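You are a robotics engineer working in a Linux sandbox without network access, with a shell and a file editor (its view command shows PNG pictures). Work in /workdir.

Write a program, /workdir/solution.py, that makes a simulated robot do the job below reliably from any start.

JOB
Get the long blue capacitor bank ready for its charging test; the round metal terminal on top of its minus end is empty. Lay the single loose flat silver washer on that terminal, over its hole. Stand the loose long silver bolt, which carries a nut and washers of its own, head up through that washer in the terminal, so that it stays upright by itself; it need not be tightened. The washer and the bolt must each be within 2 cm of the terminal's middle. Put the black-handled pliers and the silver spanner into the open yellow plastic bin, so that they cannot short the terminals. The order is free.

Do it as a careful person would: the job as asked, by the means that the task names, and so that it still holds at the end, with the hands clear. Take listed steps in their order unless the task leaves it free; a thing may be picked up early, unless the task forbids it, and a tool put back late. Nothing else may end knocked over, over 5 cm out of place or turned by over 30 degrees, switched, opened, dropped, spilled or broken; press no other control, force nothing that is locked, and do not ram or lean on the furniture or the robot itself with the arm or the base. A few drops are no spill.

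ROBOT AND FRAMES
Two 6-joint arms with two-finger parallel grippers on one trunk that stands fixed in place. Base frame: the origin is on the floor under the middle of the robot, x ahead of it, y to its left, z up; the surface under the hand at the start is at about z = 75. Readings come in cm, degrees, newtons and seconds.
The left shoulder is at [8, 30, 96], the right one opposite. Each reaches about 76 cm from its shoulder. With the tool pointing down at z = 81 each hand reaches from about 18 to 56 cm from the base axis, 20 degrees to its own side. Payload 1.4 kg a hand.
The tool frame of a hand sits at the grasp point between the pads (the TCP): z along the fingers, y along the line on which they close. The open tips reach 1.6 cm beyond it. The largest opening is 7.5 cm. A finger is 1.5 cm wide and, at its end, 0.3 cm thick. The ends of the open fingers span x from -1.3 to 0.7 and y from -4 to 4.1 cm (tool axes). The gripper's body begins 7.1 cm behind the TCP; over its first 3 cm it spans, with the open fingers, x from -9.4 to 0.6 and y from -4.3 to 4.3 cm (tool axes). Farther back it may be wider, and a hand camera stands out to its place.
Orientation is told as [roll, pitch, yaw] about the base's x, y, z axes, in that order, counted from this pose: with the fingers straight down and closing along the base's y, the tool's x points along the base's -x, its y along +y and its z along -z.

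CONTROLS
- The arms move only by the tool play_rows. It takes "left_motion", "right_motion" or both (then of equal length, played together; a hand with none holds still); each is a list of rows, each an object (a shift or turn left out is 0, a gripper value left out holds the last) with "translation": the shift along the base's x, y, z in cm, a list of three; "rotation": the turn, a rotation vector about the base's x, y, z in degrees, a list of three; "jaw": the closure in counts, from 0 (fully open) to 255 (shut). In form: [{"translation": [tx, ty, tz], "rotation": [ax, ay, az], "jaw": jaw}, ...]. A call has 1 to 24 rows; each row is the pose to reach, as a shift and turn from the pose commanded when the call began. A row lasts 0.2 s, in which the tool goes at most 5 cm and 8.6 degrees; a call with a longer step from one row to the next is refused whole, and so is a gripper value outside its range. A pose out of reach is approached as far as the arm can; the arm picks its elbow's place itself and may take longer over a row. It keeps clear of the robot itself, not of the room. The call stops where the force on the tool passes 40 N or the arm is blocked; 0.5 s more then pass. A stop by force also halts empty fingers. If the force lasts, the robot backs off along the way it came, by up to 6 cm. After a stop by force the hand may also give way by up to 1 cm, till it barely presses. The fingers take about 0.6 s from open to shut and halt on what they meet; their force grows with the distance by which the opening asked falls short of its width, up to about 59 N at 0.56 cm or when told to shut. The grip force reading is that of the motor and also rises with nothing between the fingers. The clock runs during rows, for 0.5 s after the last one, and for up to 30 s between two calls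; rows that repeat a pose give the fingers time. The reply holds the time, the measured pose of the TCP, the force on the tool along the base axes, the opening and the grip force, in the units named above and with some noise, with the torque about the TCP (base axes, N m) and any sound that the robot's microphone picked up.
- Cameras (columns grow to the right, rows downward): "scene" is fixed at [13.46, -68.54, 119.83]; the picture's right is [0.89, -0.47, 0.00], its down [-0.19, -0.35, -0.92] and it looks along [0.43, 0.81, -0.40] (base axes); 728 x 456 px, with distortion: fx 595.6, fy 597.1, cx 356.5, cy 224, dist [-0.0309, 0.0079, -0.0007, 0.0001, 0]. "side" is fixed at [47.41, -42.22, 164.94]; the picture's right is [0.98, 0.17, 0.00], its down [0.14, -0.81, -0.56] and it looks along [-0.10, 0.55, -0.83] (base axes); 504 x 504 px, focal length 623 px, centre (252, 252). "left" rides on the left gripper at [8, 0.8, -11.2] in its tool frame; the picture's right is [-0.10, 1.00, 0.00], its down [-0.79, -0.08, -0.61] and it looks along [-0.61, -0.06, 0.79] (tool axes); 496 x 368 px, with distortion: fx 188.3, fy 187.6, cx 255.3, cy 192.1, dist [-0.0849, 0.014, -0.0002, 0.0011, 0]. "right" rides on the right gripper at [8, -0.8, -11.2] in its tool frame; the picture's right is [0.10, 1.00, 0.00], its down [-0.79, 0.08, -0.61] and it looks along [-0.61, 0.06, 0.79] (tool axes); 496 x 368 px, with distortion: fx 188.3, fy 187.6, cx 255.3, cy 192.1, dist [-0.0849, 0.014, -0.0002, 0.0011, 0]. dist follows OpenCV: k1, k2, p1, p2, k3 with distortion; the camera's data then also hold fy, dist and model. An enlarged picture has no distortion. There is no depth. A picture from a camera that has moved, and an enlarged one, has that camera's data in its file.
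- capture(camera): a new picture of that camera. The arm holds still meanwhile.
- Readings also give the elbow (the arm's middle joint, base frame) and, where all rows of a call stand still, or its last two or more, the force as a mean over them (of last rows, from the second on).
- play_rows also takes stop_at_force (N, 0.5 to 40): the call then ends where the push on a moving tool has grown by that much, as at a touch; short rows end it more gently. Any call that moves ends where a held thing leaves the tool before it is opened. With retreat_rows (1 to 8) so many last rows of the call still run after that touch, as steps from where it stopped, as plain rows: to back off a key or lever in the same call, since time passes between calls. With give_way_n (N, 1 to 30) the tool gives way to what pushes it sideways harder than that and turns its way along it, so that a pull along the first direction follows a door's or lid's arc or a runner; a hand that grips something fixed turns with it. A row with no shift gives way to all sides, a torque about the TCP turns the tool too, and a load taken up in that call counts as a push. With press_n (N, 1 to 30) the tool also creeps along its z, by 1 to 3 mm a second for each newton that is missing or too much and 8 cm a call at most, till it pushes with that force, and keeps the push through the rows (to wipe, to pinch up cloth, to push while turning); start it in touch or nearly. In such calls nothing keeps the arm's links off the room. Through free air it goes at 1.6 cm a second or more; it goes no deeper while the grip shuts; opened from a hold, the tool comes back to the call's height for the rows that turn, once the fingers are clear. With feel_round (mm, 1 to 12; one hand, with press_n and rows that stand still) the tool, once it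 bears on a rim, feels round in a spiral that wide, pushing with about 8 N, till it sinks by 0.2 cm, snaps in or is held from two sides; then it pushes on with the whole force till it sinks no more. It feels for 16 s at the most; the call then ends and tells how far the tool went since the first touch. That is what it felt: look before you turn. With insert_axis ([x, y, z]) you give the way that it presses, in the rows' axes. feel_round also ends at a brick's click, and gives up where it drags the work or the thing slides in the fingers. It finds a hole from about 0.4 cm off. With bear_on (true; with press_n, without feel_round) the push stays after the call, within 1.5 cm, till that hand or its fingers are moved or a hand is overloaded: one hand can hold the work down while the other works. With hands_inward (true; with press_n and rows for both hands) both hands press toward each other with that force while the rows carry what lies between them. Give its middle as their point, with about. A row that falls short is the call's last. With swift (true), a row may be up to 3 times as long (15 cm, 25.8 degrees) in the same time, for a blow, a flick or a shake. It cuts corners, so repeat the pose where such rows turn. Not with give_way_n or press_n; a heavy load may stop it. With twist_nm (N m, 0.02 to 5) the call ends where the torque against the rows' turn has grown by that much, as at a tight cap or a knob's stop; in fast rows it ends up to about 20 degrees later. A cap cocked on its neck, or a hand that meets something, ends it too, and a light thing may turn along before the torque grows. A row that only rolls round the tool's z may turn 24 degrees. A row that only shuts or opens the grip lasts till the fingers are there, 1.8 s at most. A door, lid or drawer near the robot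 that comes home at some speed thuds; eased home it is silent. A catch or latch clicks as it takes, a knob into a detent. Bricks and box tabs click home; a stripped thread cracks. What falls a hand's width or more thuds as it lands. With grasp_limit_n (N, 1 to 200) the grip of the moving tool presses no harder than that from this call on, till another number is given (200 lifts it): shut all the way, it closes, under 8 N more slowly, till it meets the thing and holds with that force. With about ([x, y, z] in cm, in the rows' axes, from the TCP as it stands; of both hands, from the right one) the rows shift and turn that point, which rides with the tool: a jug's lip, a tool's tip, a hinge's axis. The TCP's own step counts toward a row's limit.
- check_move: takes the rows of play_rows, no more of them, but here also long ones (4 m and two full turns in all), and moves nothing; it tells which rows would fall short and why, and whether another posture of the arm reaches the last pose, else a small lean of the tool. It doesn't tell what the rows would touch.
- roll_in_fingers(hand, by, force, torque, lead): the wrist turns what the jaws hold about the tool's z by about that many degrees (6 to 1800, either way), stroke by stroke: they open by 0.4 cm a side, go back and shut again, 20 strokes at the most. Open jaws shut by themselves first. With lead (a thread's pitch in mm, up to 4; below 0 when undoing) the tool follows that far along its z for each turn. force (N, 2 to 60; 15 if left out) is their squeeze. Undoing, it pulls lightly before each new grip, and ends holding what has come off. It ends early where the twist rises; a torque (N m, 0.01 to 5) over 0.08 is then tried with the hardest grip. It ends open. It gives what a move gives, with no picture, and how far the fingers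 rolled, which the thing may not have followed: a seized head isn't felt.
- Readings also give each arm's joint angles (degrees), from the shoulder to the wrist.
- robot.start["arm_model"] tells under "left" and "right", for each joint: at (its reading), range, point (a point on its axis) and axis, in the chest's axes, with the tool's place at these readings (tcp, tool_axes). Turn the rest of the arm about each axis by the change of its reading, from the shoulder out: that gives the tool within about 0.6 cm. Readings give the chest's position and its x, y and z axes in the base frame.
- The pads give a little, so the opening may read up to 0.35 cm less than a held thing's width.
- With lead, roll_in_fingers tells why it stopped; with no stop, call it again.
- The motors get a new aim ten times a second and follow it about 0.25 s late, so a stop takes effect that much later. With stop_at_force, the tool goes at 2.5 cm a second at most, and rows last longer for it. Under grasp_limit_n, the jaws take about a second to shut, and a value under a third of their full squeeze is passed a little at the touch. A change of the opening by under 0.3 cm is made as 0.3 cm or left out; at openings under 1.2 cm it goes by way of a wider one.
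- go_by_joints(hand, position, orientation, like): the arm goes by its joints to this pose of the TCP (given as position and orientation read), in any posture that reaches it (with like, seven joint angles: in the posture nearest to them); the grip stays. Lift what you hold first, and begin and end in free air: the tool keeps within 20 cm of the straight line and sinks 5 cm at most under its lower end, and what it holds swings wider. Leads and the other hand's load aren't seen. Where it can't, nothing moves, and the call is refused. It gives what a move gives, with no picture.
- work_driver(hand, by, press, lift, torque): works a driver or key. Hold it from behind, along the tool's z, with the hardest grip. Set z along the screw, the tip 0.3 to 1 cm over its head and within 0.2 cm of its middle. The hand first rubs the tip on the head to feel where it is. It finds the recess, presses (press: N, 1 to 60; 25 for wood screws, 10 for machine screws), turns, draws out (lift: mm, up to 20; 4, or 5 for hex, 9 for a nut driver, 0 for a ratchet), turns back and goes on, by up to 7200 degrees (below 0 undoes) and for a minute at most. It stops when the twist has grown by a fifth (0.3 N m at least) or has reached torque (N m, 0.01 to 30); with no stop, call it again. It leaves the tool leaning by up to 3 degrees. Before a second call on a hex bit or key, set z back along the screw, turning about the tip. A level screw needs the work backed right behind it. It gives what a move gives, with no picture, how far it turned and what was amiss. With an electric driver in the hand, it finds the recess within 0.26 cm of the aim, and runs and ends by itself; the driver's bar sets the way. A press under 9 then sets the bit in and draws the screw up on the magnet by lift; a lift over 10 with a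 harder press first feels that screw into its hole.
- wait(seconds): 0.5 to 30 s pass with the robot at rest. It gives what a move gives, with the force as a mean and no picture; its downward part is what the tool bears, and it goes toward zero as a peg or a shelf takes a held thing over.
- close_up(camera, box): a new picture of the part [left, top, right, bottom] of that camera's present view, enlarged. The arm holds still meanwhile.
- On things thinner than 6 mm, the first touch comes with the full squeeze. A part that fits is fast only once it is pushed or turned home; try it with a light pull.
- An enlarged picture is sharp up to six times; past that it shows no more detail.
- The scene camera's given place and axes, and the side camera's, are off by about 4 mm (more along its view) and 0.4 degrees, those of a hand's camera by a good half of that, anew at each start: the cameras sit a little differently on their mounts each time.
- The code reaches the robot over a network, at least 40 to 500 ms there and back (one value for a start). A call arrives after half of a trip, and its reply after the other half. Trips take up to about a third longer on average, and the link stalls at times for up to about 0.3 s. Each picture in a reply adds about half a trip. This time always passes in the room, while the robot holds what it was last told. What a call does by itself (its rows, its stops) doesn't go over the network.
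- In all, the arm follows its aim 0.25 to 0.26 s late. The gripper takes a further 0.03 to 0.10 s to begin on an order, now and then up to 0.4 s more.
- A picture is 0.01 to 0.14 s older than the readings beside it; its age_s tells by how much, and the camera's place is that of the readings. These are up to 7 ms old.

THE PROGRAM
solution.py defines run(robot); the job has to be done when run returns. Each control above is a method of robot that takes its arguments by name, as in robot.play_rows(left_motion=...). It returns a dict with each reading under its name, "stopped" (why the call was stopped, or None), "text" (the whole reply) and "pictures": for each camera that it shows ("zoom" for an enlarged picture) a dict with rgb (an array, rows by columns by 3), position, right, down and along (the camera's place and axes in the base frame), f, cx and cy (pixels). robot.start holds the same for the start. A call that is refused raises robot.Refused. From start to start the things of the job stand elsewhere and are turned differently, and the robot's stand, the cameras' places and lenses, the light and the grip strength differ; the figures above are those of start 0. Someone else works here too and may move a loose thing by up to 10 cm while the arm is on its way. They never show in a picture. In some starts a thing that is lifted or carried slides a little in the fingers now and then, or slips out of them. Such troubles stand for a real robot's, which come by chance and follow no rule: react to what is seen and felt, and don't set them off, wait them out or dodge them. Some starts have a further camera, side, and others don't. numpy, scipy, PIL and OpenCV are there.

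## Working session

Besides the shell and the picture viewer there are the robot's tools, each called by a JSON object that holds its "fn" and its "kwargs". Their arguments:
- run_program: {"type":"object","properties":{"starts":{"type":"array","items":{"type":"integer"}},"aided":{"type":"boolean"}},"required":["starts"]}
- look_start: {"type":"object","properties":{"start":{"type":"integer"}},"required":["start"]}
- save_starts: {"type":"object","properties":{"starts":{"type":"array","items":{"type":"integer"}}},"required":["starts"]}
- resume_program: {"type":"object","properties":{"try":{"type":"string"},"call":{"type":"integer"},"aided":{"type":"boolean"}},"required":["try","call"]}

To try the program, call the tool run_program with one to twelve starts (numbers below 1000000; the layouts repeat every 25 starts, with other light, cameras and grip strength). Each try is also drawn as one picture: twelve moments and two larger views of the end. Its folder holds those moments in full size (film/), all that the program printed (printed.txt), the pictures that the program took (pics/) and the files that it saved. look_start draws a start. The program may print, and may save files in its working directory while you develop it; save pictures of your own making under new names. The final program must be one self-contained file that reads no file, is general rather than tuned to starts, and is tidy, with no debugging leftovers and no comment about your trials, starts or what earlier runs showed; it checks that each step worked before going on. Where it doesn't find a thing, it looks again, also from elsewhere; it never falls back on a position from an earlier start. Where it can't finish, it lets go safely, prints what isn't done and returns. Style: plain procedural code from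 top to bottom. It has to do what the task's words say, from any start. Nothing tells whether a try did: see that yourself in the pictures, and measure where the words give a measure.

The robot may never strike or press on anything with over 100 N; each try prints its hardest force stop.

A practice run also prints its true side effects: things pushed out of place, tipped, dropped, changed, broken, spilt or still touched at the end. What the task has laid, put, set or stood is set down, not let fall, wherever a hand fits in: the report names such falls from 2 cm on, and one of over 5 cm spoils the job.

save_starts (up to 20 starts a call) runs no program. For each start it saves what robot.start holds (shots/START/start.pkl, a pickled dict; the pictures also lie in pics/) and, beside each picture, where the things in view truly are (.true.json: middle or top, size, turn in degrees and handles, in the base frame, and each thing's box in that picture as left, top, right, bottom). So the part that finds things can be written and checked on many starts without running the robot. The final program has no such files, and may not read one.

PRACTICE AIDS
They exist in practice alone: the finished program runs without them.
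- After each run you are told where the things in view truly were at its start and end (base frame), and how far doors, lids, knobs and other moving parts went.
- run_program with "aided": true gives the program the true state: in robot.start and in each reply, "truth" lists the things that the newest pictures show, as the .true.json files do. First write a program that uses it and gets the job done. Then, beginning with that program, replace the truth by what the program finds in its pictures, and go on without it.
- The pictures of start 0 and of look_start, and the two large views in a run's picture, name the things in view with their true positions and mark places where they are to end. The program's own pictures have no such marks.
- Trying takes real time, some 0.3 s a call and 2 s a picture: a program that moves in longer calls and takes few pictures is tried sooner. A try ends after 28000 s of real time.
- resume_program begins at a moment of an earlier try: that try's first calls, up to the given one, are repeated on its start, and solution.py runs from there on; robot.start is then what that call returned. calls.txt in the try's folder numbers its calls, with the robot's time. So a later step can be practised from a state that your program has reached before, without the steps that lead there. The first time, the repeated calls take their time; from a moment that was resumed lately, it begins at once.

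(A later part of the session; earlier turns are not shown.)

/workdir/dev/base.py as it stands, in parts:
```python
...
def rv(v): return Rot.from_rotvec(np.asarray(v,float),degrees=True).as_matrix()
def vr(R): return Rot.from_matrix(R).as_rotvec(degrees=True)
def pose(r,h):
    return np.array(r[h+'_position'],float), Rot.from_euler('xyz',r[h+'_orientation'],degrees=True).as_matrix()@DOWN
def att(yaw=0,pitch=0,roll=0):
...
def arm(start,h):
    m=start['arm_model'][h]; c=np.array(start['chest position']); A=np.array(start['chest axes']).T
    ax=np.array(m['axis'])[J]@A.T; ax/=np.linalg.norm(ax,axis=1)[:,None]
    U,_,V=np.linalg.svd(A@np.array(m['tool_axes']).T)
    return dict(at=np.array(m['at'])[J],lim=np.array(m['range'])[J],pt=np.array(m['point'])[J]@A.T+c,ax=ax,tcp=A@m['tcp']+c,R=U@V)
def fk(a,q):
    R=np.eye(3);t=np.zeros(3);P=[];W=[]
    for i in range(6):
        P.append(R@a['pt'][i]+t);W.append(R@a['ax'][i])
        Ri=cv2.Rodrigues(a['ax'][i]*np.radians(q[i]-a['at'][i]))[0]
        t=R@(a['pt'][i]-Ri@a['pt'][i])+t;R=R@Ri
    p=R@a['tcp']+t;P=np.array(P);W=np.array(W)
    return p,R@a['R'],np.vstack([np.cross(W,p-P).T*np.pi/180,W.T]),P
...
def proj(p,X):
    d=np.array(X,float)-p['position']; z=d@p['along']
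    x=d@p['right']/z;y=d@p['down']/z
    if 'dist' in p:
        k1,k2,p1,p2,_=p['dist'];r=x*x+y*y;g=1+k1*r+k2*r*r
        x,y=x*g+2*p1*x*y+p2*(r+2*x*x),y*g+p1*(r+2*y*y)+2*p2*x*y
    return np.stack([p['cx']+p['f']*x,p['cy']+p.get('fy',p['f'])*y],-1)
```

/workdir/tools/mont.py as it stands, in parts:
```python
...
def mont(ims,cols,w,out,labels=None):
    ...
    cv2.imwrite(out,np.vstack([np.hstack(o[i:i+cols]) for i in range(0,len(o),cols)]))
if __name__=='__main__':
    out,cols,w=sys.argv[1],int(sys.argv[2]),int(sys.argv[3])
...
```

View /tmp/m.png

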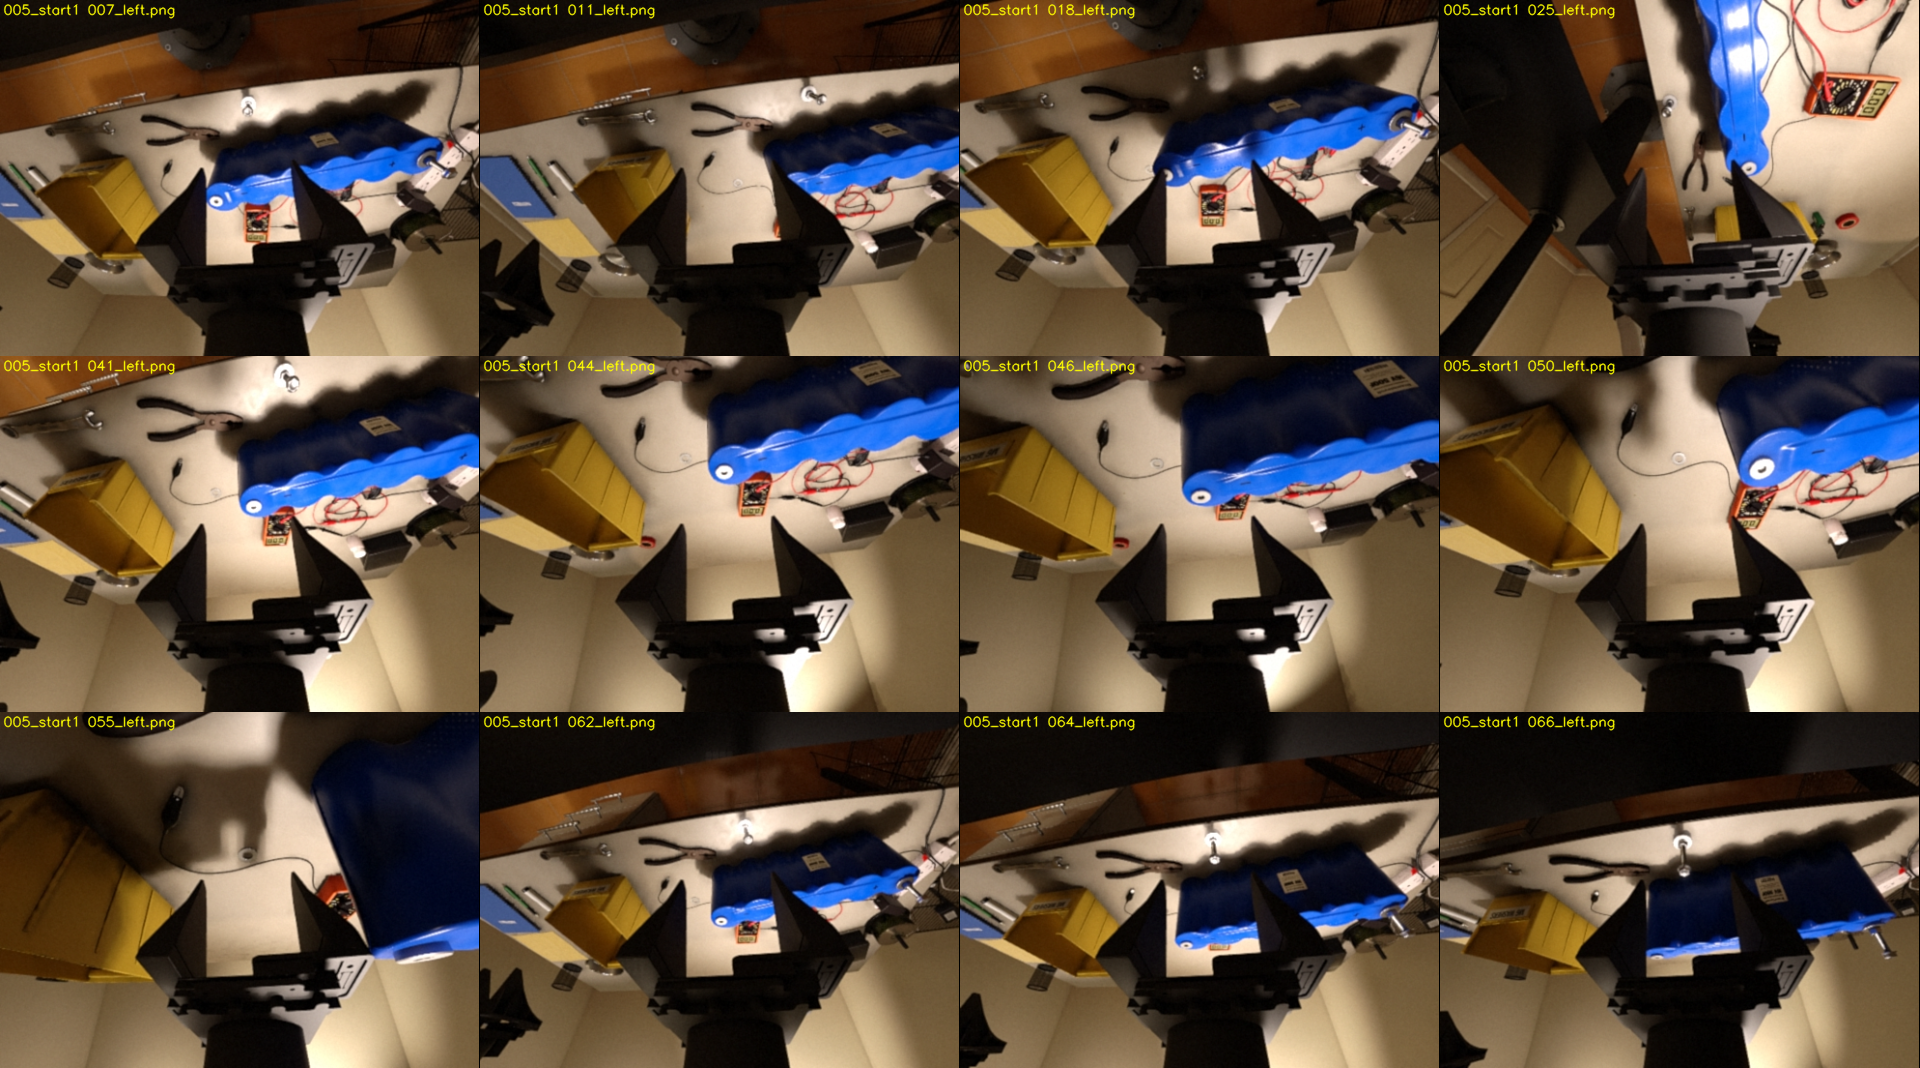

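```bash
cd /workdir/dev; cat > sfm.py <<'E'
from base import *
import sys,scipy.sparse as sp,scipy.sparse.linalg as sl
np.set_printoptions(precision=2,suppress=True,linewidth=200)
def grip_mask():
    m=np.full((368,496),255,np.uint8)
    cv2.fillPoly(m,[np.array([(200,160),(222,160),(222,255),(292,255),(292,155),(315,155),(345,205),(395,240),(395,300),(360,368),(150,368),(120,290),(120,240),(170,205)])],0)
    return m
def load(run):
    L=pickle.load(open(f'../runs/{run}/log.pkl','rb'))
    return [e for e in L if e[0]=='pic']
def norm(p,uv):
    K=np.array([[p['f'],0,p['cx']],[0,p.get('fy',p['f']),p['cy']],[0,0,1]])
    return cv2.undistortPointsIter(uv.reshape(-1,1,2).astype(np.float64),K,np.array(p.get('dist',np.zeros(5))),None,None,(3,30,1e-9)).reshape(-1,2)
def camR(p):
    U,_,V=np.linalg.svd(np.array([p['right'],p['down'],p['along']]).T);return U@V
def solve(run):
    P=load(run);sift=cv2.SIFT_create(contrastThreshold=0.02,enable_precise_upscale=True);F=[]
    for e in P:
        g=(255*(cv2.cvtColor(e[3]['rgb'],cv2.COLOR_RGB2GRAY)/255.)**.6).astype(np.uint8)
        k,d=sift.detectAndCompute(g,grip_mask());uv=np.array([x.pt for x in k]);d=np.sqrt(d/d.sum(1)[:,None])
        F.append((norm(e[3],uv),d,np.array([x.size for x in k])))
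    n=len(P);Rs=[camR(e[3]) for e in P];Cs=[e[3]['position'].copy() for e in P]
    par={}
    def find(a):
        while par.setdefault(a,a)!=a:a=par[a]
        return a
    for i in range(n):
        for j in range(i+1,n):
            if np.linalg.norm(Cs[i]-Cs[j])>25:continue
            D=F[i][1]@F[j][1].T;b=D.argmax(1);s=np.sort(D,1)
            ok=(np.sqrt(2-2*s[:,-1]+1e-6)<.72*np.sqrt(2-2*s[:,-2]+1e-6))&(D.argmax(0)[b]==np.arange(len(b)))
            a=np.nonzero(ok)[0];b=b[ok]
            if len(a)<20:continue
            E,m=cv2.findEssentialMat(F[i][0][a],F[j][0][b],np.eye(3),cv2.RANSAC,.999,1/188)
            if m is None or m.sum()<18:continue
            for x,y in zip(a[m.ravel()>0],b[m.ravel()>0]):par[find((i,x))]=find((j,y))
    T={}
    for a in par:T.setdefault(find(a),[]).append(a)
    T=[t for t in T.values() if len(t)>=3 and len({a[0] for a in t})==len(t)]
    X=[];ob=[]
    for t in T:
        A=np.zeros((3,3));B=np.zeros(3);ds=[]
        for i,k in t:
            d=Rs[i]@np.r_[F[i][0][k],1];d/=np.linalg.norm(d);M=np.eye(3)-np.outer(d,d);A+=M;B+=M@Cs[i];ds.append(d)
        x=np.linalg.solve(A+1e-9*np.eye(3),B)
        if min((x-Cs[i])@d for (i,k),d in zip(t,ds))<5 or np.linalg.norm(x)>400:continue
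        for i,k in t:ob.append((i,len(X),*F[i][0][k],F[i][2][k]))
        X.append(x)
    X=np.array(X);ob=np.array(ob);ci=ob[:,0].astype(int);pi=ob[:,1].astype(int);R=np.array(Rs);C=np.array(Cs)
    sig=(0.3+0.05*ob[:,4])/188
    for it in range(40):
        d=X[pi]-C[ci];c=np.einsum('nji,nj->ni',R[ci],d);z=np.maximum(c[:,2:],2);r=c[:,:2]/z-ob[:,2:4]
        e=np.linalg.norm(r,axis=1)/sig;sc=max(1.5,40*.7**it);w=1/np.sqrt(1+(e/sc)**2)/sig
        A=np.zeros((len(r),2,3));A[:,0,0]=A[:,1,1]=1/z[:,0];A[:,:,2]=-c[:,:2]/z**2
        JX=np.einsum('nab,ncb->nac',A,R[ci])*w[:,None,None];Jr=np.cross(JX,d[:,None,:])
        rows=np.repeat(np.arange(2*len(r)).reshape(-1,2,1),9,2)
        cols=np.concatenate([ci[:,None]*6+np.arange(6),6*n+pi[:,None]*3+np.arange(3)],1)[:,None,:].repeat(2,1)
        Jm=sp.csr_matrix((np.concatenate([-JX,Jr,JX],2).ravel(),(rows.ravel(),cols.ravel())))
        pw=np.r_[np.tile([1/1.]*3+[1/.2]*3,n),np.full(3*len(X),1e-2)]
        pr=np.r_[np.hstack([C-Cs,[np.radians(vr(a@b.T)) for a,b in zip(R,Rs)]]).ravel(),np.zeros(3*len(X))]
        H=(Jm.T@Jm+sp.diags(pw**2)).tocsc();g=Jm.T@(r*w[:,None]).ravel()+pw**2*pr
        dx=-sl.splu(H,permc_spec='MMD_AT_PLUS_A',diag_pivot_thresh=0).solve(g);D=dx[:6*n].reshape(n,6);C+=D[:,:3];R=np.array([rv(np.degrees(a))@b for a,b in zip(D[:,3:],R)]);X+=np.clip(dx[6*n:].reshape(-1,3),-20,20)
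    print(run,len(X),len(ob),'median px',np.median(e*sig*188))
    cnt=np.bincount(ci[e<3],minlength=n)
    pickle.dump((R,C,X,cnt),open(f'sfm_{run}.pkl','wb'))
    return P,R,C,X,cnt
if __name__=='__main__':
  for k,run in enumerate(sys.argv[1:]):
    P,R,C,X,cnt=solve(run)
    if k==0:
      for e,r,c,m in zip(P,R,C,cnt):
        p,Rt=pose(e[4],e[1]);E=r@camR(e[3]).T
        print(e[1][0],m,p.round(0),'rot',vr(E),'tool',Rt.T@vr(E),'dcam',c-e[3]['position'],'dtcp',c+E@(p-e[3]['position'])-p)
E
time python3 sfm.py 005_start1 005_start2 005_start3
```

```text
005_start1 951 5174 median px 0.3901325434372035
l 153 [ 30.  28. 100.] rot [-2.52  0.38 -1.41] tool [2.5  0.39 1.44] dcam [-0.08 -0.37 -0.17] dtcp [-0.18 -1.05 -0.17]
l 185 [ 30.  20. 100.] rot [-1.64  0.7  -1.46] tool [1.64 0.72 1.45] dcam [ 0.02 -0.05  0.06] dtcp [-0.15 -0.56 -0.  ]
l 215 [ 30.  12. 100.] rot [-0.85  0.8  -1.42] tool [0.85 0.82 1.41] dcam [0.11 0.2  0.16] dtcp [-0.08 -0.16  0.07]
l 200 [ 30.   4. 100.] rot [-0.23  0.85 -1.45] tool [0.23 0.87 1.44] dcam [0.3  0.46 0.31] dtcp [0.11 0.21 0.2 ]
l 202 [ 35.   4. 100.] rot [-0.16  0.91 -1.79] tool [0.29 0.94 1.76] dcam [-0.06  0.41  0.34] dtcp [-0.27  0.12  0.2 ]
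l 188 [ 35.  12. 100.] rot [-0.7   1.02 -1.69] tool [0.79 1.   1.66] dcam [-0.16  0.17  0.25] dtcp [-0.38 -0.21  0.11]
l 160 [ 35.  20. 100.] rot [-1.47  0.97 -1.74] tool [1.55 0.96 1.67] dcam [-0.21 -0.05  0.12] dtcp [-0.42 -0.58  0.  ]
l 65 [ 35.  20. 100.] rot [-1.52  0.77 -1.49] tool [ 1.79 -0.07  1.39] dcam [ 0.01  0.14 -0.09] dtcp [-0.27 -0.33 -0.05]
l 65 [ 33.  20. 100.] rot [-1.31  0.67 -1.37] tool [ 1.31 -0.79  1.31] dcam [ 0.19  0.06 -0.3 ] dtcp [-0.12 -0.26 -0.16]
l 27 [ 33.  20. 100.] rot [-0.89  0.82 -1.17] tool [ 0.88 -0.88  1.13] dcam [ 0.45 -0.42 -0.3 ] dtcp [ 0.12 -0.57 -0.16]
l 62 [ 33.  12. 100.] rot [-0.68  0.52 -1.48] tool [ 0.88 -0.32  1.43] dcam [ 0.29  0.32 -0.19] dtcp [-0.01  0.11 -0.13]
l 131 [ 33.  12. 100.] rot [-0.64  0.86 -1.8 ] tool [1.1  0.43 1.73] dcam [0.13 0.26 0.11] dtcp [-0.19 -0.07  0.07]
l 217 [ 33.  12. 100.] rot [-0.7   1.02 -1.82] tool [0.8  1.02 1.78] dcam [-0.08  0.15  0.21] dtcp [-0.3  -0.25  0.07]
l 117 [ 33.  12. 100.] rot [-0.67  1.1  -1.75] tool [0.13 1.28 1.75] dcam [-0.29 -0.18  0.28] dtcp [-0.39 -0.54  0.1 ]
l 73 [ 31.  12. 100.] rot [-0.62  1.42 -1.3 ] tool [-0.85  1.24  1.36] dcam [-0.   -0.42  0.23] dtcp [-0.11 -0.65  0.04]
l 70 [ 31.  12. 100.] rot [-0.04  1.56 -1.43] tool [-0.42  1.36  1.56] dcam [-0.16 -0.17  0.1 ] dtcp [-0.3  -0.41 -0.15]
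l 221 [ 35.  12. 100.] rot [ 0.07  1.1  -1.98] tool [0.55 1.09 1.91] dcam [-0.36  0.16  0.01] dtcp [-0.55 -0.2  -0.2 ]
l 210 [ 38.  13. 101.] rot [ 0.31  1.18 -2.12] tool [0.7  1.19 2.02] dcam [-0.53  0.13 -0.2 ] dtcp [-0.7  -0.28 -0.45]
l 92 [38. 13. 96.] rot [ 0.63  1.09 -1.82] tool [0.45 1.09 1.87] dcam [-0.37  0.18 -0.22] dtcp [-0.49 -0.17 -0.47]
l 142 [38. 10. 96.] rot [ 0.44  1.06 -1.76] tool [0.3  1.06 1.79] dcam [-0.23  0.35  0.04] dtcp [-0.39  0.05 -0.18]
l 84 [42.  5. 95.] rot [ 0.53  1.16 -1.82] tool [0.24 1.18 1.87] dcam [-0.24  0.5   0.27] dtcp [-0.42  0.19  0.02]
l 11 [43.  5. 89.] rot [ 0.58  1.05 -2.12] tool [0.33 1.07 2.17] dcam [-0.2   0.38  0.42] dtcp [-0.37  0.02  0.19]
l 0 [44.  4. 83.] rot [0. 0. 0.] tool [0. 0. 0.] dcam [0. 0. 0.] dtcp [0. 0. 0.]
l 7 [43.  5. 87.] rot [ 0.29  1.07 -2.  ] tool [0.35 1.04 2.  ] dcam [-0.13  0.26  0.44] dtcp [-0.32 -0.08  0.24]
l 128 [40.  5. 96.] rot [ 0.35  1.23 -1.75] tool [0.2  1.21 1.78] dcam [-0.15  0.49  0.27] dtcp [-0.36  0.21  0.04]
l 133 [ 24.  16. 100.] rot [-0.17  1.   -1.84] tool [0.44 1.   1.79] dcam [ 0.05  0.   -0.18] dtcp [-0.16 -0.33 -0.34]
l 77 [23. 19. 94.] rot [-0.32  1.   -1.86] tool [0.74 1.02 1.73] dcam [ 0.21 -0.17 -0.21] dtcp [ 0.02 -0.55 -0.38]
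l 31 [23. 20. 89.] rot [ 0.13  0.96 -1.8 ] tool [0.58 0.96 1.71] dcam [ 0.22 -0.23 -0.38] dtcp [ 0.07 -0.58 -0.58]
l 86 [23. 20. 94.] rot [-0.66  0.83 -1.86] tool [0.93 0.83 1.74] dcam [ 0.13 -0.3  -0.14] dtcp [-0.05 -0.72 -0.27]
l 135 [ 27.  28. 100.] rot [-2.44  0.31 -1.52] tool [2.39 0.31 1.6 ] dcam [-0.01 -0.46 -0.21] dtcp [-0.1  -1.14 -0.2 ]
r 106 [ 35. -30. 100.] rot [ 1.05 -1.82 -1.9 ] tool [-1.04 -1.82  1.91] dcam [ 0.15  0.19 -0.05] dtcp [0.53 0.13 0.22]
r 116 [ 35. -22. 100.] rot [ 0.98 -1.23 -1.82] tool [-0.96 -1.24  1.82] dcam [ 0.17 -0.02 -0.05] dtcp [ 0.43 -0.08  0.14]
r 145 [ 35. -14. 100.] rot [ 0.75 -0.74 -1.86] tool [-0.73 -0.75  1.86] dcam [ 0.17 -0.17 -0.07] dtcp [ 0.34 -0.29  0.05]
r 120 [ 35.  -8. 100.] rot [ 0.51 -0.56 -1.81] tool [-0.5  -0.58  1.81] dcam [ 0.05 -0.28 -0.19] dtcp [ 0.18 -0.43 -0.11]
r 110 [ 28.  -8. 100.] rot [ 0.26 -0.3  -1.9 ] tool [-0.27 -0.3   1.9 ] dcam [ 0.24 -0.28 -0.29] dtcp [ 0.32 -0.49 -0.24]
r 98 [ 28. -16. 100.] rot [ 0.67 -0.71 -1.8 ] tool [-0.68 -0.7   1.8 ] dcam [ 0.24 -0.11 -0.2 ] dtcp [ 0.4  -0.23 -0.1 ]
r 50 [ 30. -16. 100.] rot [ 0.7  -0.82 -1.94] tool [-0.2  -1.06  1.94] dcam [ 0.03 -0.15 -0.24] dtcp [ 0.34 -0.23 -0.09]
r 31 [ 32. -16. 100.] rot [ 0.78 -0.55 -1.87] tool [ 0.08 -0.96  1.87] dcam [-0.11 -0.26 -0.21] dtcp [ 0.23 -0.22 -0.08]
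r 0 [ 32. -16. 100.] rot [0. 0. 0.] tool [0. 0. 0.] dcam [0. 0. 0.] dtcp [ 0.  0. -0.]
r 0 [ 32. -16.  94.] rot [0. 0. 0.] tool [0. 0. 0.] dcam [0. 0. 0.] dtcp [ 0. -0.  0.]
r 28 [ 32. -16.  94.] rot [ 0.77 -0.67 -1.57] tool [ 0.21 -1.    1.57] dcam [-0.05 -0.29 -0.07] dtcp [ 0.28 -0.23  0.06]
r 55 [ 34. -16.  96.] rot [ 0.84 -0.68 -1.45] tool [-0.26 -1.01  1.48] dcam [ 0.02 -0.15 -0.01] dtcp [ 0.27 -0.19  0.15]
r 118 [ 40. -16.  98.] rot [ 1.08 -0.7  -1.26] tool [-0.83 -0.72  1.42] dcam [ 0.08 -0.17  0.13] dtcp [ 0.22 -0.21  0.27]
r 72 [ 46. -16.  96.] rot [ 1.27 -1.15 -1.06] tool [-0.95 -1.16  1.35] dcam [-0.22 -0.19  0.06] dtcp [-0.03 -0.2   0.29]
r 26 [ 40. -16.  98.] rot [ 0.95 -0.89 -1.72] tool [-0.96 -0.31  1.91] dcam [ 0.21 -0.24  0.18] dtcp [ 0.24 -0.35  0.24]
r 0 [ 34. -20.  98.] rot [0. 0. 0.] tool [0. 0. 0.] dcam [0. 0. 0.] dtcp [-0.  0.  0.]
r 0 [ 34. -20.  96.] rot [0. 0. 0.] tool [0. 0. 0.] dcam [0. 0. 0.] dtcp [0. 0. 0.]
r 0 [ 34. -24. 100.] rot [0. 0. 0.] tool [0. 0. 0.] dcam [0. 0. 0.] dtcp [-0.  0.  0.]
r 94 [ 35. -32. 100.] rot [ 1.05 -1.94 -1.64] tool [-1.06 -1.94  1.64] dcam [ 0.2   0.34 -0.04] dtcp [0.6  0.32 0.25]
005_start2 955 5136 median px 0.3845939454029623
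005_start3 906 4933 median px 0.3879085031087132
real	0m25.774s
user	0m36.102s
sys	0m1.236s
```

```bash
cd /workdir/dev; cat > fit.py <<'E'
from sfm import *
from scipy.optimize import least_squares
s0=pickle.load(open('../shots/0/start.pkl','rb'))
for run in sys.argv[1:]:
    P=load(run);R,C,X,cnt=pickle.load(open(f'sfm_{run}.pkl','rb'))
    s=pickle.load(open(f'../shots/{run.split("start")[1]}/start.pkl','rb'))
    A={h:arm(s,h) for h in('left','right')}
    D=[]
    for e,r,c,m in zip(P,R,C,cnt):
        if m<40:continue
        h=e[1];q=np.array(e[4][h+'_joint angles'])[J];p,Rt,Jm,pts=fk(A[h],q)
        tau=-(np.cross(Jm[3:].T,(p+Rt@[-4.4,0,-14])-pts)[:,2])/40;tau[1]+=(pts[2,:2]-pts[1,:2])@(pts[3,:2]-pts[1,:2])/np.linalg.norm(pts[3,:2]-pts[1,:2])/40
        D.append((h,q,p,Rt,Jm,e[3]['position'],camR(e[3]),c,r,m,tau))
    def res(x,use):
        G=rv(x[:3]);out=[]
        for h,q,p,Rt,Jm,c0,r0,c,r,m,tau in D:
            y=x[7:25] if h=='left' else x[25:43]
            d=Jm@(y[:6]+use*y[12:18]*tau)
            E=rv(d[3:]);cp=p+d[:3]+E@(c0-p+Rt@y[6:9]);rp=E@Rt@rv(y[9:12])@Rt.T@r0
            cw=G@(c-[35,0,100])*(1+x[6])+[35,0,100]+x[3:6]
            out.append(np.r_[(cw-cp)/.07,vr(G@r@rp.T)/.12]*min(1,(m/150)**.5))
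        pri=np.r_[[2.5]*6,[.2]*3,[.2]*3,[2]*6]
        return np.r_[np.ravel(out),x[7:25]/pri,x[25:43]/pri]
    for use in (0,1):
        o=least_squares(res,np.zeros(43),args=(use,),loss='soft_l1');x=o.x
        r=res(x,use)[:6*len(D)].reshape(-1,6)*([.07]*3+[.12]*3)
        print(run,use,'rms',np.sqrt((r**2).mean(0)),'gauge',x[:7]);print('  L',x[7:13],x[13:19],x[19:25]);print('  R',x[25:31],x[31:37],x[37:43])
E
python3 fit.py 005_start1 005_start2 005_start3
```

```text
005_start1 0 rms [0.08 0.05 0.04 0.07 0.12 0.11] gauge [ 0.91  2.14  0.2  -0.62  0.65  0.23  0.02]
  L [-1.12  0.49 -0.03  2.29 -1.91 -2.42] [ 0.45 -0.05 -0.9  -0.25 -0.18  0.03] [-0.  0.  0.  0.  0.  0.]
  R [-0.02  0.17 -0.    0.3  -2.24  1.55] [ 0.08 -0.52 -0.3   0.22 -0.03  0.05] [0. 0. 0. 0. 0. 0.]
005_start1 1 rms [0.07 0.05 0.04 0.08 0.08 0.11] gauge [ 0.98  2.09  0.3  -0.68  0.7   0.25  0.02]
  L [-1.07  0.28 -0.07  2.59 -1.81 -2.27] [ 0.48 -0.05 -0.77 -0.23 -0.23  0.03] [-0.    0.13 -0.32  3.59  1.16 -0.  ]
  R [ 0.1  -0.1  -0.03  0.22 -2.26  1.57] [ 0.06 -0.52 -0.28  0.18 -0.04  0.05] [0.   0.15 0.27 0.29 0.12 0.  ]
005_start2 0 rms [0.04 0.05 0.03 0.08 0.1  0.11] gauge [-0.1   1.96  0.38 -0.36 -0.54 -0.51  0.  ]
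  L [-0.39  0.91  0.62 -0.07 -1.16  3.35] [ 0.12  0.07 -0.34 -0.08 -0.11 -0.02] [ 0. -0.  0.  0. -0.  0.]
  R [-0.67  0.76  0.78  0.48 -1.47 -0.02] [-0.03 -0.34 -0.22  0.1  -0.04  0.04] [0. 0. 0. 0. 0. 0.]
005_start2 1 rms [0.04 0.05 0.03 0.08 0.06 0.1 ] gauge [ 0.03  1.94  0.46 -0.44 -0.49 -0.52  0.  ]
  L [-0.31  0.48  0.57  0.14 -1.01  3.51] [ 0.13  0.07 -0.25 -0.06 -0.13 -0.03] [-0.    0.27  0.02  2.13  0.45  0.  ]
  R [-0.55  0.61  0.53  0.33 -1.54  0.01] [-0.03 -0.37 -0.19  0.06 -0.05  0.04] [ 0.    0.03  0.73  0.76  0.07 -0.  ]
005_start3 0 rms [0.06 0.06 0.06 0.08 0.19 0.12] gauge [-1.16 -0.19 -1.06  0.51 -2.1  -0.48  0.  ]
  L [ 2.93  0.96 -0.8  -5.07 -1.31  0.41] [ 0.24  0.16 -0.14  0.02 -0.01 -0.04] [-0.  0.  0. -0.  0. -0.]
  R [-3.66  0.05  1.85  1.16 -0.88 -1.93] [-0.31  0.19 -0.18 -0.15  0.04 -0.04] [0. 0. 0. 0. 0. 0.]
005_start3 1 rms [0.06 0.06 0.06 0.09 0.18 0.12] gauge [-1.17 -0.19 -1.05  0.44 -2.09 -0.42  0.  ]
  L [ 2.98  0.59 -0.69 -4.97 -1.3   0.49] [ 0.23  0.16 -0.13  0.02 -0.02 -0.04] [ 0.    0.22 -0.12  1.09  0.16 -0.  ]
  R [-3.57 -0.3   1.07  1.3  -0.84 -1.85] [-0.33  0.18 -0.16 -0.18  0.05 -0.04] [0.   0.19 1.22 1.72 0.18 0.  ]
```

```bash
cd /workdir/dev; cat > cal1.py <<'E'
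from sfm import *
from scipy.optimize import least_squares
import time
sift=cv2.SIFT_create(contrastThreshold=0.02,enable_precise_upscale=True)
def feats(p):
    g=(255*(cv2.cvtColor(p['rgb'],cv2.COLOR_RGB2GRAY)/255.)**.6).astype(np.uint8)
    k,d=sift.detectAndCompute(g,grip_mask());uv=np.array([x.pt for x in k]);d=np.sqrt(d/d.sum(1)[:,None])
    return np.c_[norm(p,uv),np.ones(len(uv))],d,np.array([x.size for x in k])
def tau(a,q):
    p,Rt,Jm,pts=fk(a,q)
    t=-(np.cross(Jm[3:].T,(p+Rt@[-4.4,0,-14])-pts)[:,2])/40
    t[1]+=(pts[2,:2]-pts[1,:2])@(pts[3,:2]-pts[1,:2])/np.linalg.norm(pts[3,:2]-pts[1,:2])/40
    return t
def cam(a,e,y):
    h=e[1];q=np.array(e[4][h+'_joint angles'])[J]
    if 'k' not in e[3]: e[3]['k']=(fk(a,q),tau(a,q),camR(e[3]))
    (p,Rt,_,_),t,r0=e[3]['k']
    d=y[:6].copy();d[1:5]+=y[12:16]*t[1:5]
    p1,R1,_,_=fk(a,q+d)
    return p1+R1@(Rt.T@(e[3]['position']-p)+y[6:9]),R1@cv2.Rodrigues(np.radians(y[9:12]))[0]@Rt.T@r0,p1-p
M0=np.r_[np.zeros(12),.2,.3,1.5,.5];SD=np.r_[[2.]*3,[3.]*3,[.22]*3,[.22]*3,.2,.5,1.,.7]
def calib(A,P):
    F=[feats(e[3]) for e in P];M=[]
    for i in range(len(P)):
        for j in range(i+1,len(P)):
            D=F[i][1]@F[j][1].T;b=D.argmax(1);s=np.sort(D,1)
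            ok=(1-s[:,-1]<.55*(1-s[:,-2]))&(D.argmax(0)[b]==np.arange(len(b)))
            a=np.nonzero(ok)[0];b=b[ok]
            if len(a)>=12:M.append(np.c_[[i]*len(a),[j]*len(a),F[i][0][a],F[j][0][b],.3+.025*(F[i][2][a]+F[j][2][b])])
    M=np.vstack(M);I,K=M[:,0].astype(int),M[:,1].astype(int)
    def res(x,sc,full=False):
        cs=[cam(A[e[1]],e,x[:16] if e[1]=='left' else x[16:]) for e in P]
        C=np.array([c[0] for c in cs]);R=np.array([c[1] for c in cs])
        a=np.einsum('nij,nj->ni',R[I],M[:,2:5]);b=np.einsum('nij,nj->ni',R[K],M[:,5:8]);t=C[K]-C[I]
        na=np.cross(t,a);nb=np.cross(t,b)
        e=(na*b).sum(1)/np.sqrt((na**2).sum(1)+(nb**2).sum(1))*188/M[:,8]
        if full:return e
        r=np.sign(e)*sc*np.sqrt(np.log1p((e/sc)**2))/2
        return np.r_[r,(x[:16]-M0)/SD,(x[16:]-M0)/SD,np.ravel([c[2] for c in cs])/2.5]
    x=np.r_[M0,M0]
    for sc in(10,3,1):x=least_squares(res,x,args=(sc,),x_scale=np.r_[SD,SD],ftol=1e-3 if sc>1 else 1e-5).x
    e=res(x,1,True)
    return x,len(e),(abs(e)<1.5).mean()
def term_px(e,c,r,T):
    p=dict(e[3],position=c,right=r[:,0],down=r[:,1],along=r[:,2]);uv=proj(p,T)
    im=e[3]['rgb'].astype(float)
    m=((im[...,0]>.6*im[...,2])&(im.sum(2)>250)).astype(np.uint8)
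    n,l,st,ce=cv2.connectedComponentsWithStats(m)
    best=None
    for k in range(1,n):
        if 15<st[k,4]<700 and np.linalg.norm(ce[k]-uv)<12:
            x,y,w,h=st[k,:4];ring=cv2.dilate((l==k).astype(np.uint8),np.ones((7,7)))>cv2.dilate((l==k).astype(np.uint8),np.ones((3,3)))
            if (im[ring][:,2]>1.5*im[ring][:,0]).mean()>.8:best=np.array([x+w/2-.5,y+h/2-.5]);best=np.array(cv2.fitEllipse(cv2.convexHull(np.argwhere(l==k)[:,::-1].astype(np.int32)))[0])
    return best
if __name__=='__main__':
  for run in sys.argv[1:]:
    P=load(run);s=pickle.load(open(f'../shots/{run.split("start")[1]}/start.pkl','rb'));A={h:arm(s,h) for h in('left','right')}
    W=np.array([t for t in P[2][5]+P[3][5] if t['name']=='washer'][0]['centre']);T=np.array([W[0]-7.2,W[1]+8.2,89.3])
    for name,idx in [('all',range(49)),('sub',[0,1,3,4,6,7,8,11,13,16,17,20,25,30,32,34,36,37,41,43,44]),('few',[0,3,6,11,13,16,17,20,30,33,36,41,43,44])]:
        t0=time.time();x,n,f=calib(A,[P[i] for i in idx])
        print(run,name,n,round(f,2),round(time.time()-t0,1),'s\n  L',x[:16],'\n  R',x[16:])
        for h in('left','right'):
            O=[]
            for e in P:
                if e[1]!=h:continue
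                c,r,_=cam(A[h],e,x[:16] if h=='left' else x[16:]);uv=term_px(e,c,r,T)
                if uv is not None:d=r@np.r_[norm(e[3],uv)[0],1];O.append((c,d/np.linalg.norm(d)))
            if len(O)<3:continue
            Ms=[np.eye(3)-np.outer(d,d) for c,d in O];X=np.linalg.solve(sum(Ms),sum(m@c for m,(c,d) in zip(Ms,O)))
            print('  ',h,len(O),'err',X-T,'miss',np.array([np.linalg.norm(m@(X-c)) for m,(c,d) in zip(Ms,O)]))
E
time python3 cal1.py 005_start1 005_start2 005_start3
```

```text
005_start1 all 20697 0.61 10.9 s
  L [-1.38  0.05 -0.12  2.54 -1.68 -2.2   0.57 -0.01 -0.93 -0.15 -0.35  0.02  0.36  0.41  1.81  1.61] 
  R [ 0.78 -0.2   0.28 -0.21 -2.07  2.   -0.15 -0.22 -0.33 -0.01 -0.01  0.07  0.27  0.5   2.65  0.53]
   left 12 err [-0.83  0.7   0.1 ] miss [0.07 0.1  0.06 0.1  0.11 0.13 0.07 0.08 0.14 0.14 0.16 0.09]
   right 7 err [-0.82  1.06  0.02] miss [0.07 0.03 0.04 0.03 0.08 0.09 0.11]
005_start1 sub 5067 0.63 2.4 s
  L [-0.97  0.24  0.18  2.3  -1.63 -1.98  0.54  0.16 -0.83  0.05 -0.39 -0.01  0.24  0.54  2.18  0.92] 
  R [ 0.49 -0.41  1.   -0.67 -2.27  1.9  -0.08 -0.1  -0.26  0.17 -0.01  0.04  0.21  0.65  2.46  0.51]
   left 12 err [-0.98  0.63 -0.18] miss [0.06 0.08 0.08 0.14 0.11 0.13 0.05 0.08 0.12 0.14 0.16 0.09]
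   right 7 err [-0.9   0.97 -0.28] miss [0.11 0.03 0.08 0.01 0.1  0.11 0.11]
005_start1 few 2086 0.62 1.7 s
  L [-1.46 -0.35  0.96  1.65 -1.64 -1.8   0.41  0.19 -0.57  0.03 -0.34 -0.02  0.34  0.88  2.61  0.71] 
  R [ 1.31  0.28  0.65 -1.06 -1.99  2.17 -0.18 -0.25 -0.19  0.03  0.03  0.07  0.29  0.53  2.27  0.51]
   left 8 err [-1.1   1.02 -0.19] miss [0.13 0.11 0.09 0.11 0.08 0.1  0.04 0.1 ]
   right 7 err [-0.86  1.49 -0.71] miss [0.03 0.04 0.05 0.04 0.09 0.1  0.12]
005_start2 all 21928 0.63 7.4 s
  L [-0.11  0.48  0.3   0.65 -1.09  3.42  0.14  0.03 -0.41 -0.05 -0.25 -0.04  0.28 -0.22  1.98  0.65] 
  R [-0.51  0.74  0.26  0.6  -1.4   0.35  0.16 -0.07 -0.39  0.   -0.08  0.01  0.02  0.73  3.21  0.47]
   left 12 err [-0.61 -0.36 -0.3 ] miss [0.03 0.09 0.08 0.08 0.06 0.05 0.01 0.07 0.09 0.03 0.03 0.  ]
   right 7 err [-0.33  0.16 -0.56] miss [0.13 0.09 0.07 0.04 0.15 0.05 0.14]
005_start2 sub 5174 0.64 2.1 s
  L [-0.17  1.09  0.17  0.35 -1.2   3.36  0.2   0.1  -0.45 -0.03 -0.29 -0.04  0.1   0.1   1.05  0.67] 
  R [-0.48  0.46  0.93  0.13 -1.4   0.38 -0.   -0.15 -0.4  -0.03  0.03  0.03  0.21  0.72  2.92  0.5 ]
   left 10 err [-0.53 -0.37 -0.64] miss [0.04 0.1  0.09 0.12 0.07 0.04 0.02 0.07 0.07 0.04]
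   right 7 err [-0.35 -0.03 -0.74] miss [0.13 0.09 0.08 0.06 0.15 0.06 0.15]
005_start2 few 1893 0.62 1.7 s
  L [-0.26  0.54  0.35  0.26 -1.07  3.41  0.11  0.17 -0.33  0.06 -0.22 -0.06  0.17  0.4   1.55  0.6 ] 
  R [-0.34  0.44  0.76  0.24 -1.28  0.46 -0.03 -0.14 -0.41 -0.09 -0.03  0.03  0.26  0.69  2.84  0.51]
   left 12 err [-0.53 -0.15 -0.54] miss [0.03 0.08 0.07 0.11 0.03 0.04 0.04 0.07 0.06 0.05 0.06 0.07]
   right 7 err [-0.28  0.1  -0.71] miss [0.12 0.09 0.08 0.06 0.14 0.04 0.14]
005_start3 all 21150 0.6 6.5 s
  L [ 3.07  0.07  0.31 -5.23 -1.32  0.65  0.16  0.06 -0.17 -0.   -0.14 -0.08  0.32 -0.68  1.79  0.54] 
  R [-3.33  0.31  0.7   1.48 -0.65 -1.65 -0.12  0.23 -0.07 -0.17 -0.04 -0.08  0.12  0.83  3.01  0.5 ]
005_start3 sub 5046 0.56 2.5 s
  L [ 2.87  0.08 -0.71 -4.71 -1.3   0.79  0.08  0.22  0.04  0.12 -0.09 -0.07  0.23  0.34  1.7   0.59] 
  R [-3.12  0.81  0.06  1.86 -0.63 -1.7  -0.24  0.21 -0.18 -0.09  0.03 -0.06  0.12  0.58  2.3   0.5 ]
   left 4 err [ 0.57  0.   -1.23] miss [1.64 1.17 0.48 0.38]
005_start3 few 1868 0.65 1.3 s
  L [ 2.77  0.17 -0.7  -4.84 -1.31  0.78  0.1   0.21  0.07  0.09 -0.1  -0.06  0.26  0.24  1.57  0.55] 
  R [-2.89  0.49  0.28  1.82 -0.44 -1.62 -0.23  0.13 -0.21 -0.21 -0.12 -0.04  0.26  0.58  2.26  0.51]
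   left 3 err [-0.02  0.2  -0.6 ] miss [1.5  1.11 0.8 ]
real	0m38.820s
user	0m57.756s
sys	0m2.264s
```

```bash
cd /workdir/dev; cat > pnp0.py <<'E'
from sfm import *
import json,itertools
from scipy.optimize import least_squares
for s in range(0,25,1):
    st=pickle.load(open(f'../shots/{s}/start.pkl','rb'));o=''
    for h in('left','right'):
        p=st['pictures'][h];T=[t for t in json.load(open(f'../shots/{s}/pics/000_{h}.true.json'))['things'] if 'box' in t]
        X=[];U=[]
        for t in T:
            b=t['box']
            if b[0]<1 or b[1]<1 or b[2]>494 or b[3]>366:continue
            if max(b[2]-b[0],b[3]-b[1])<35: X.append(t['centre']);U.append([(b[0]+b[2])/2,(b[1]+b[3])/2])
        if len(X)<2:o+=' | -';continue
        X=np.array(X);U=np.array(U)
        o+=f' | {h} n{len(X)} '+' '.join(str(np.round(d).astype(int)) for d in (U-proj(p,X))[:5])
    print(s,o)
E
python3 pnp0.py; cat > v.py <<'E'
from cal1 import *
sys.path.insert(0,'../tools');from mont import mont
run='005_start3';P=load(run);s=pickle.load(open('../shots/3/start.pkl','rb'));A={h:arm(s,h) for h in('left','right')}
x,n,f=calib(A,[P[i] for i in [0,1,3,4,6,7,8,11,13,16,17,20,25,30,32,34,36,37,41,43,44]])
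X=np.array([[58,10,75.2],[50.8,18.2,89.3],[39,25,75.8],[46.3,50.6,89.4],[62,-23.5,75.3],[52,-34,75.9],[38.2,-10,75.4]])
ims=[]
for i in(0,4,16,27,30,41):
    e=P[i];c,r,_=cam(A[e[1]],e,x[:16] if e[1]=='left' else x[16:]);im=cv2.resize(e[3]['rgb'][...,::-1],None,fx=1.3,fy=1.3)
    for p,col in((e[3],(0,0,255)),(dict(e[3],position=c,right=r[:,0],down=r[:,1],along=r[:,2]),(0,255,0))):
        for u in proj(p,X):cv2.circle(im,tuple(np.int32(np.clip(u*1.3,-99,9999))),3,col,-1)
    ims.append(im)
mont(ims,3,640,'/tmp/m.png')
E
python3 v.py
```

```text
0  | left n6 [-9  8] [-7  3] [-7  2] [  2 -17] [  1 -16] | -
1  | left n5 [ 4 11] [8 7] [8 7] [ 1 -2] [ 2 -2] | right n2 [2 0] [ 3 -1]
2  | left n4 [-6 -1] [-1 24] [-1 -7] [ 0 -7] | right n2 [0 3] [0 3]
3  | left n7 [ -2 -13] [-4 -2] [-1 -9] [ -1 -10] [-4  2] | -
4  | left n4 [-3  2] [14 25] [ 3 -3] [ 3 -3] | right n2 [0 4] [-1  5]
5  | left n3 [-9  4] [-6 -3] [-6 -2] | right n2 [ 2 -1] [ 3 -2]
6  | left n5 [-9  2] [ 3 -5] [ 2 -3] [-2 -3] [-3 -4] | right n2 [ 0 -3] [ 0 -4]
7  | left n4 [-5 10] [11 15] [0 4] [0 4] | right n3 [-1  1] [-2 10] [-2 11]
8  | left n6 [-8  7] [-4  0] [-4  0] [-2 -9] [ -2 -10] | right n2 [1 0] [ 0 -1]
9  | left n7 [ -6 -10] [-5  0] [-1 -7] [-2 -7] [-18  -3] | right n2 [  4 -10] [  5 -10]
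10  | left n6 [-6  8] [-2  2] [-2  3] [2 2] [2 2] | -
11  | left n6 [-1  7] [3 2] [3 2] [-8 20] [-9 20] | -
12  | left n3 [-5  6] [0 0] [0 2] | right n2 [-1  7] [-2  8]
13  | left n5 [-5  6] [2 0] [ 8 -6] [ 9 -5] [1 0] | right n2 [ 6 -4] [ 7 -3]
14  | left n6 [-6  7] [-1  2] [-2  2] [ 1 -3] [ 2 -3] | -
15  | left n6 [-6  3] [-2 -3] [-3 -3] [-3 -6] [-5 -6] | right n2 [ 2 -3] [ 2 -4]
16  | left n5 [-3  7] [2 2] [3 2] [14  2] [15  3] | right n2 [3 6] [2 6]
17  | left n6 [-3  5] [ 2 -1] [2 0] [2 6] [2 5] | right n3 [ 6 -4] [2 7] [3 8]
18  | left n6 [-5 17] [-2 11] [-2 11] [  5 -18] [  5 -19] | right n2 [-7  4] [-8  3]
19  | left n3 [-6  3] [-3 -2] [-3 -2] | right n2 [0 1] [0 2]
20  | left n3 [-6  2] [-2 -3] [-2 -3] | -
21  | left n5 [-8  7] [-2  3] [-2  2] [-1  3] [0 4] | right n2 [-1 -3] [-1 -2]
22  | left n3 [-2  3] [ 2 -3] [ 2 -2] | right n2 [-1  0] [-2  1]
23  | left n6 [-4  4] [-2 -3] [-3 -2] [  3 -11] [  3 -11] | -
24  | left n6 [-3  7] [2 2] [-2 -4] [-2 -5] [-2 -4] | right n2 [2 4] [3 5]
```

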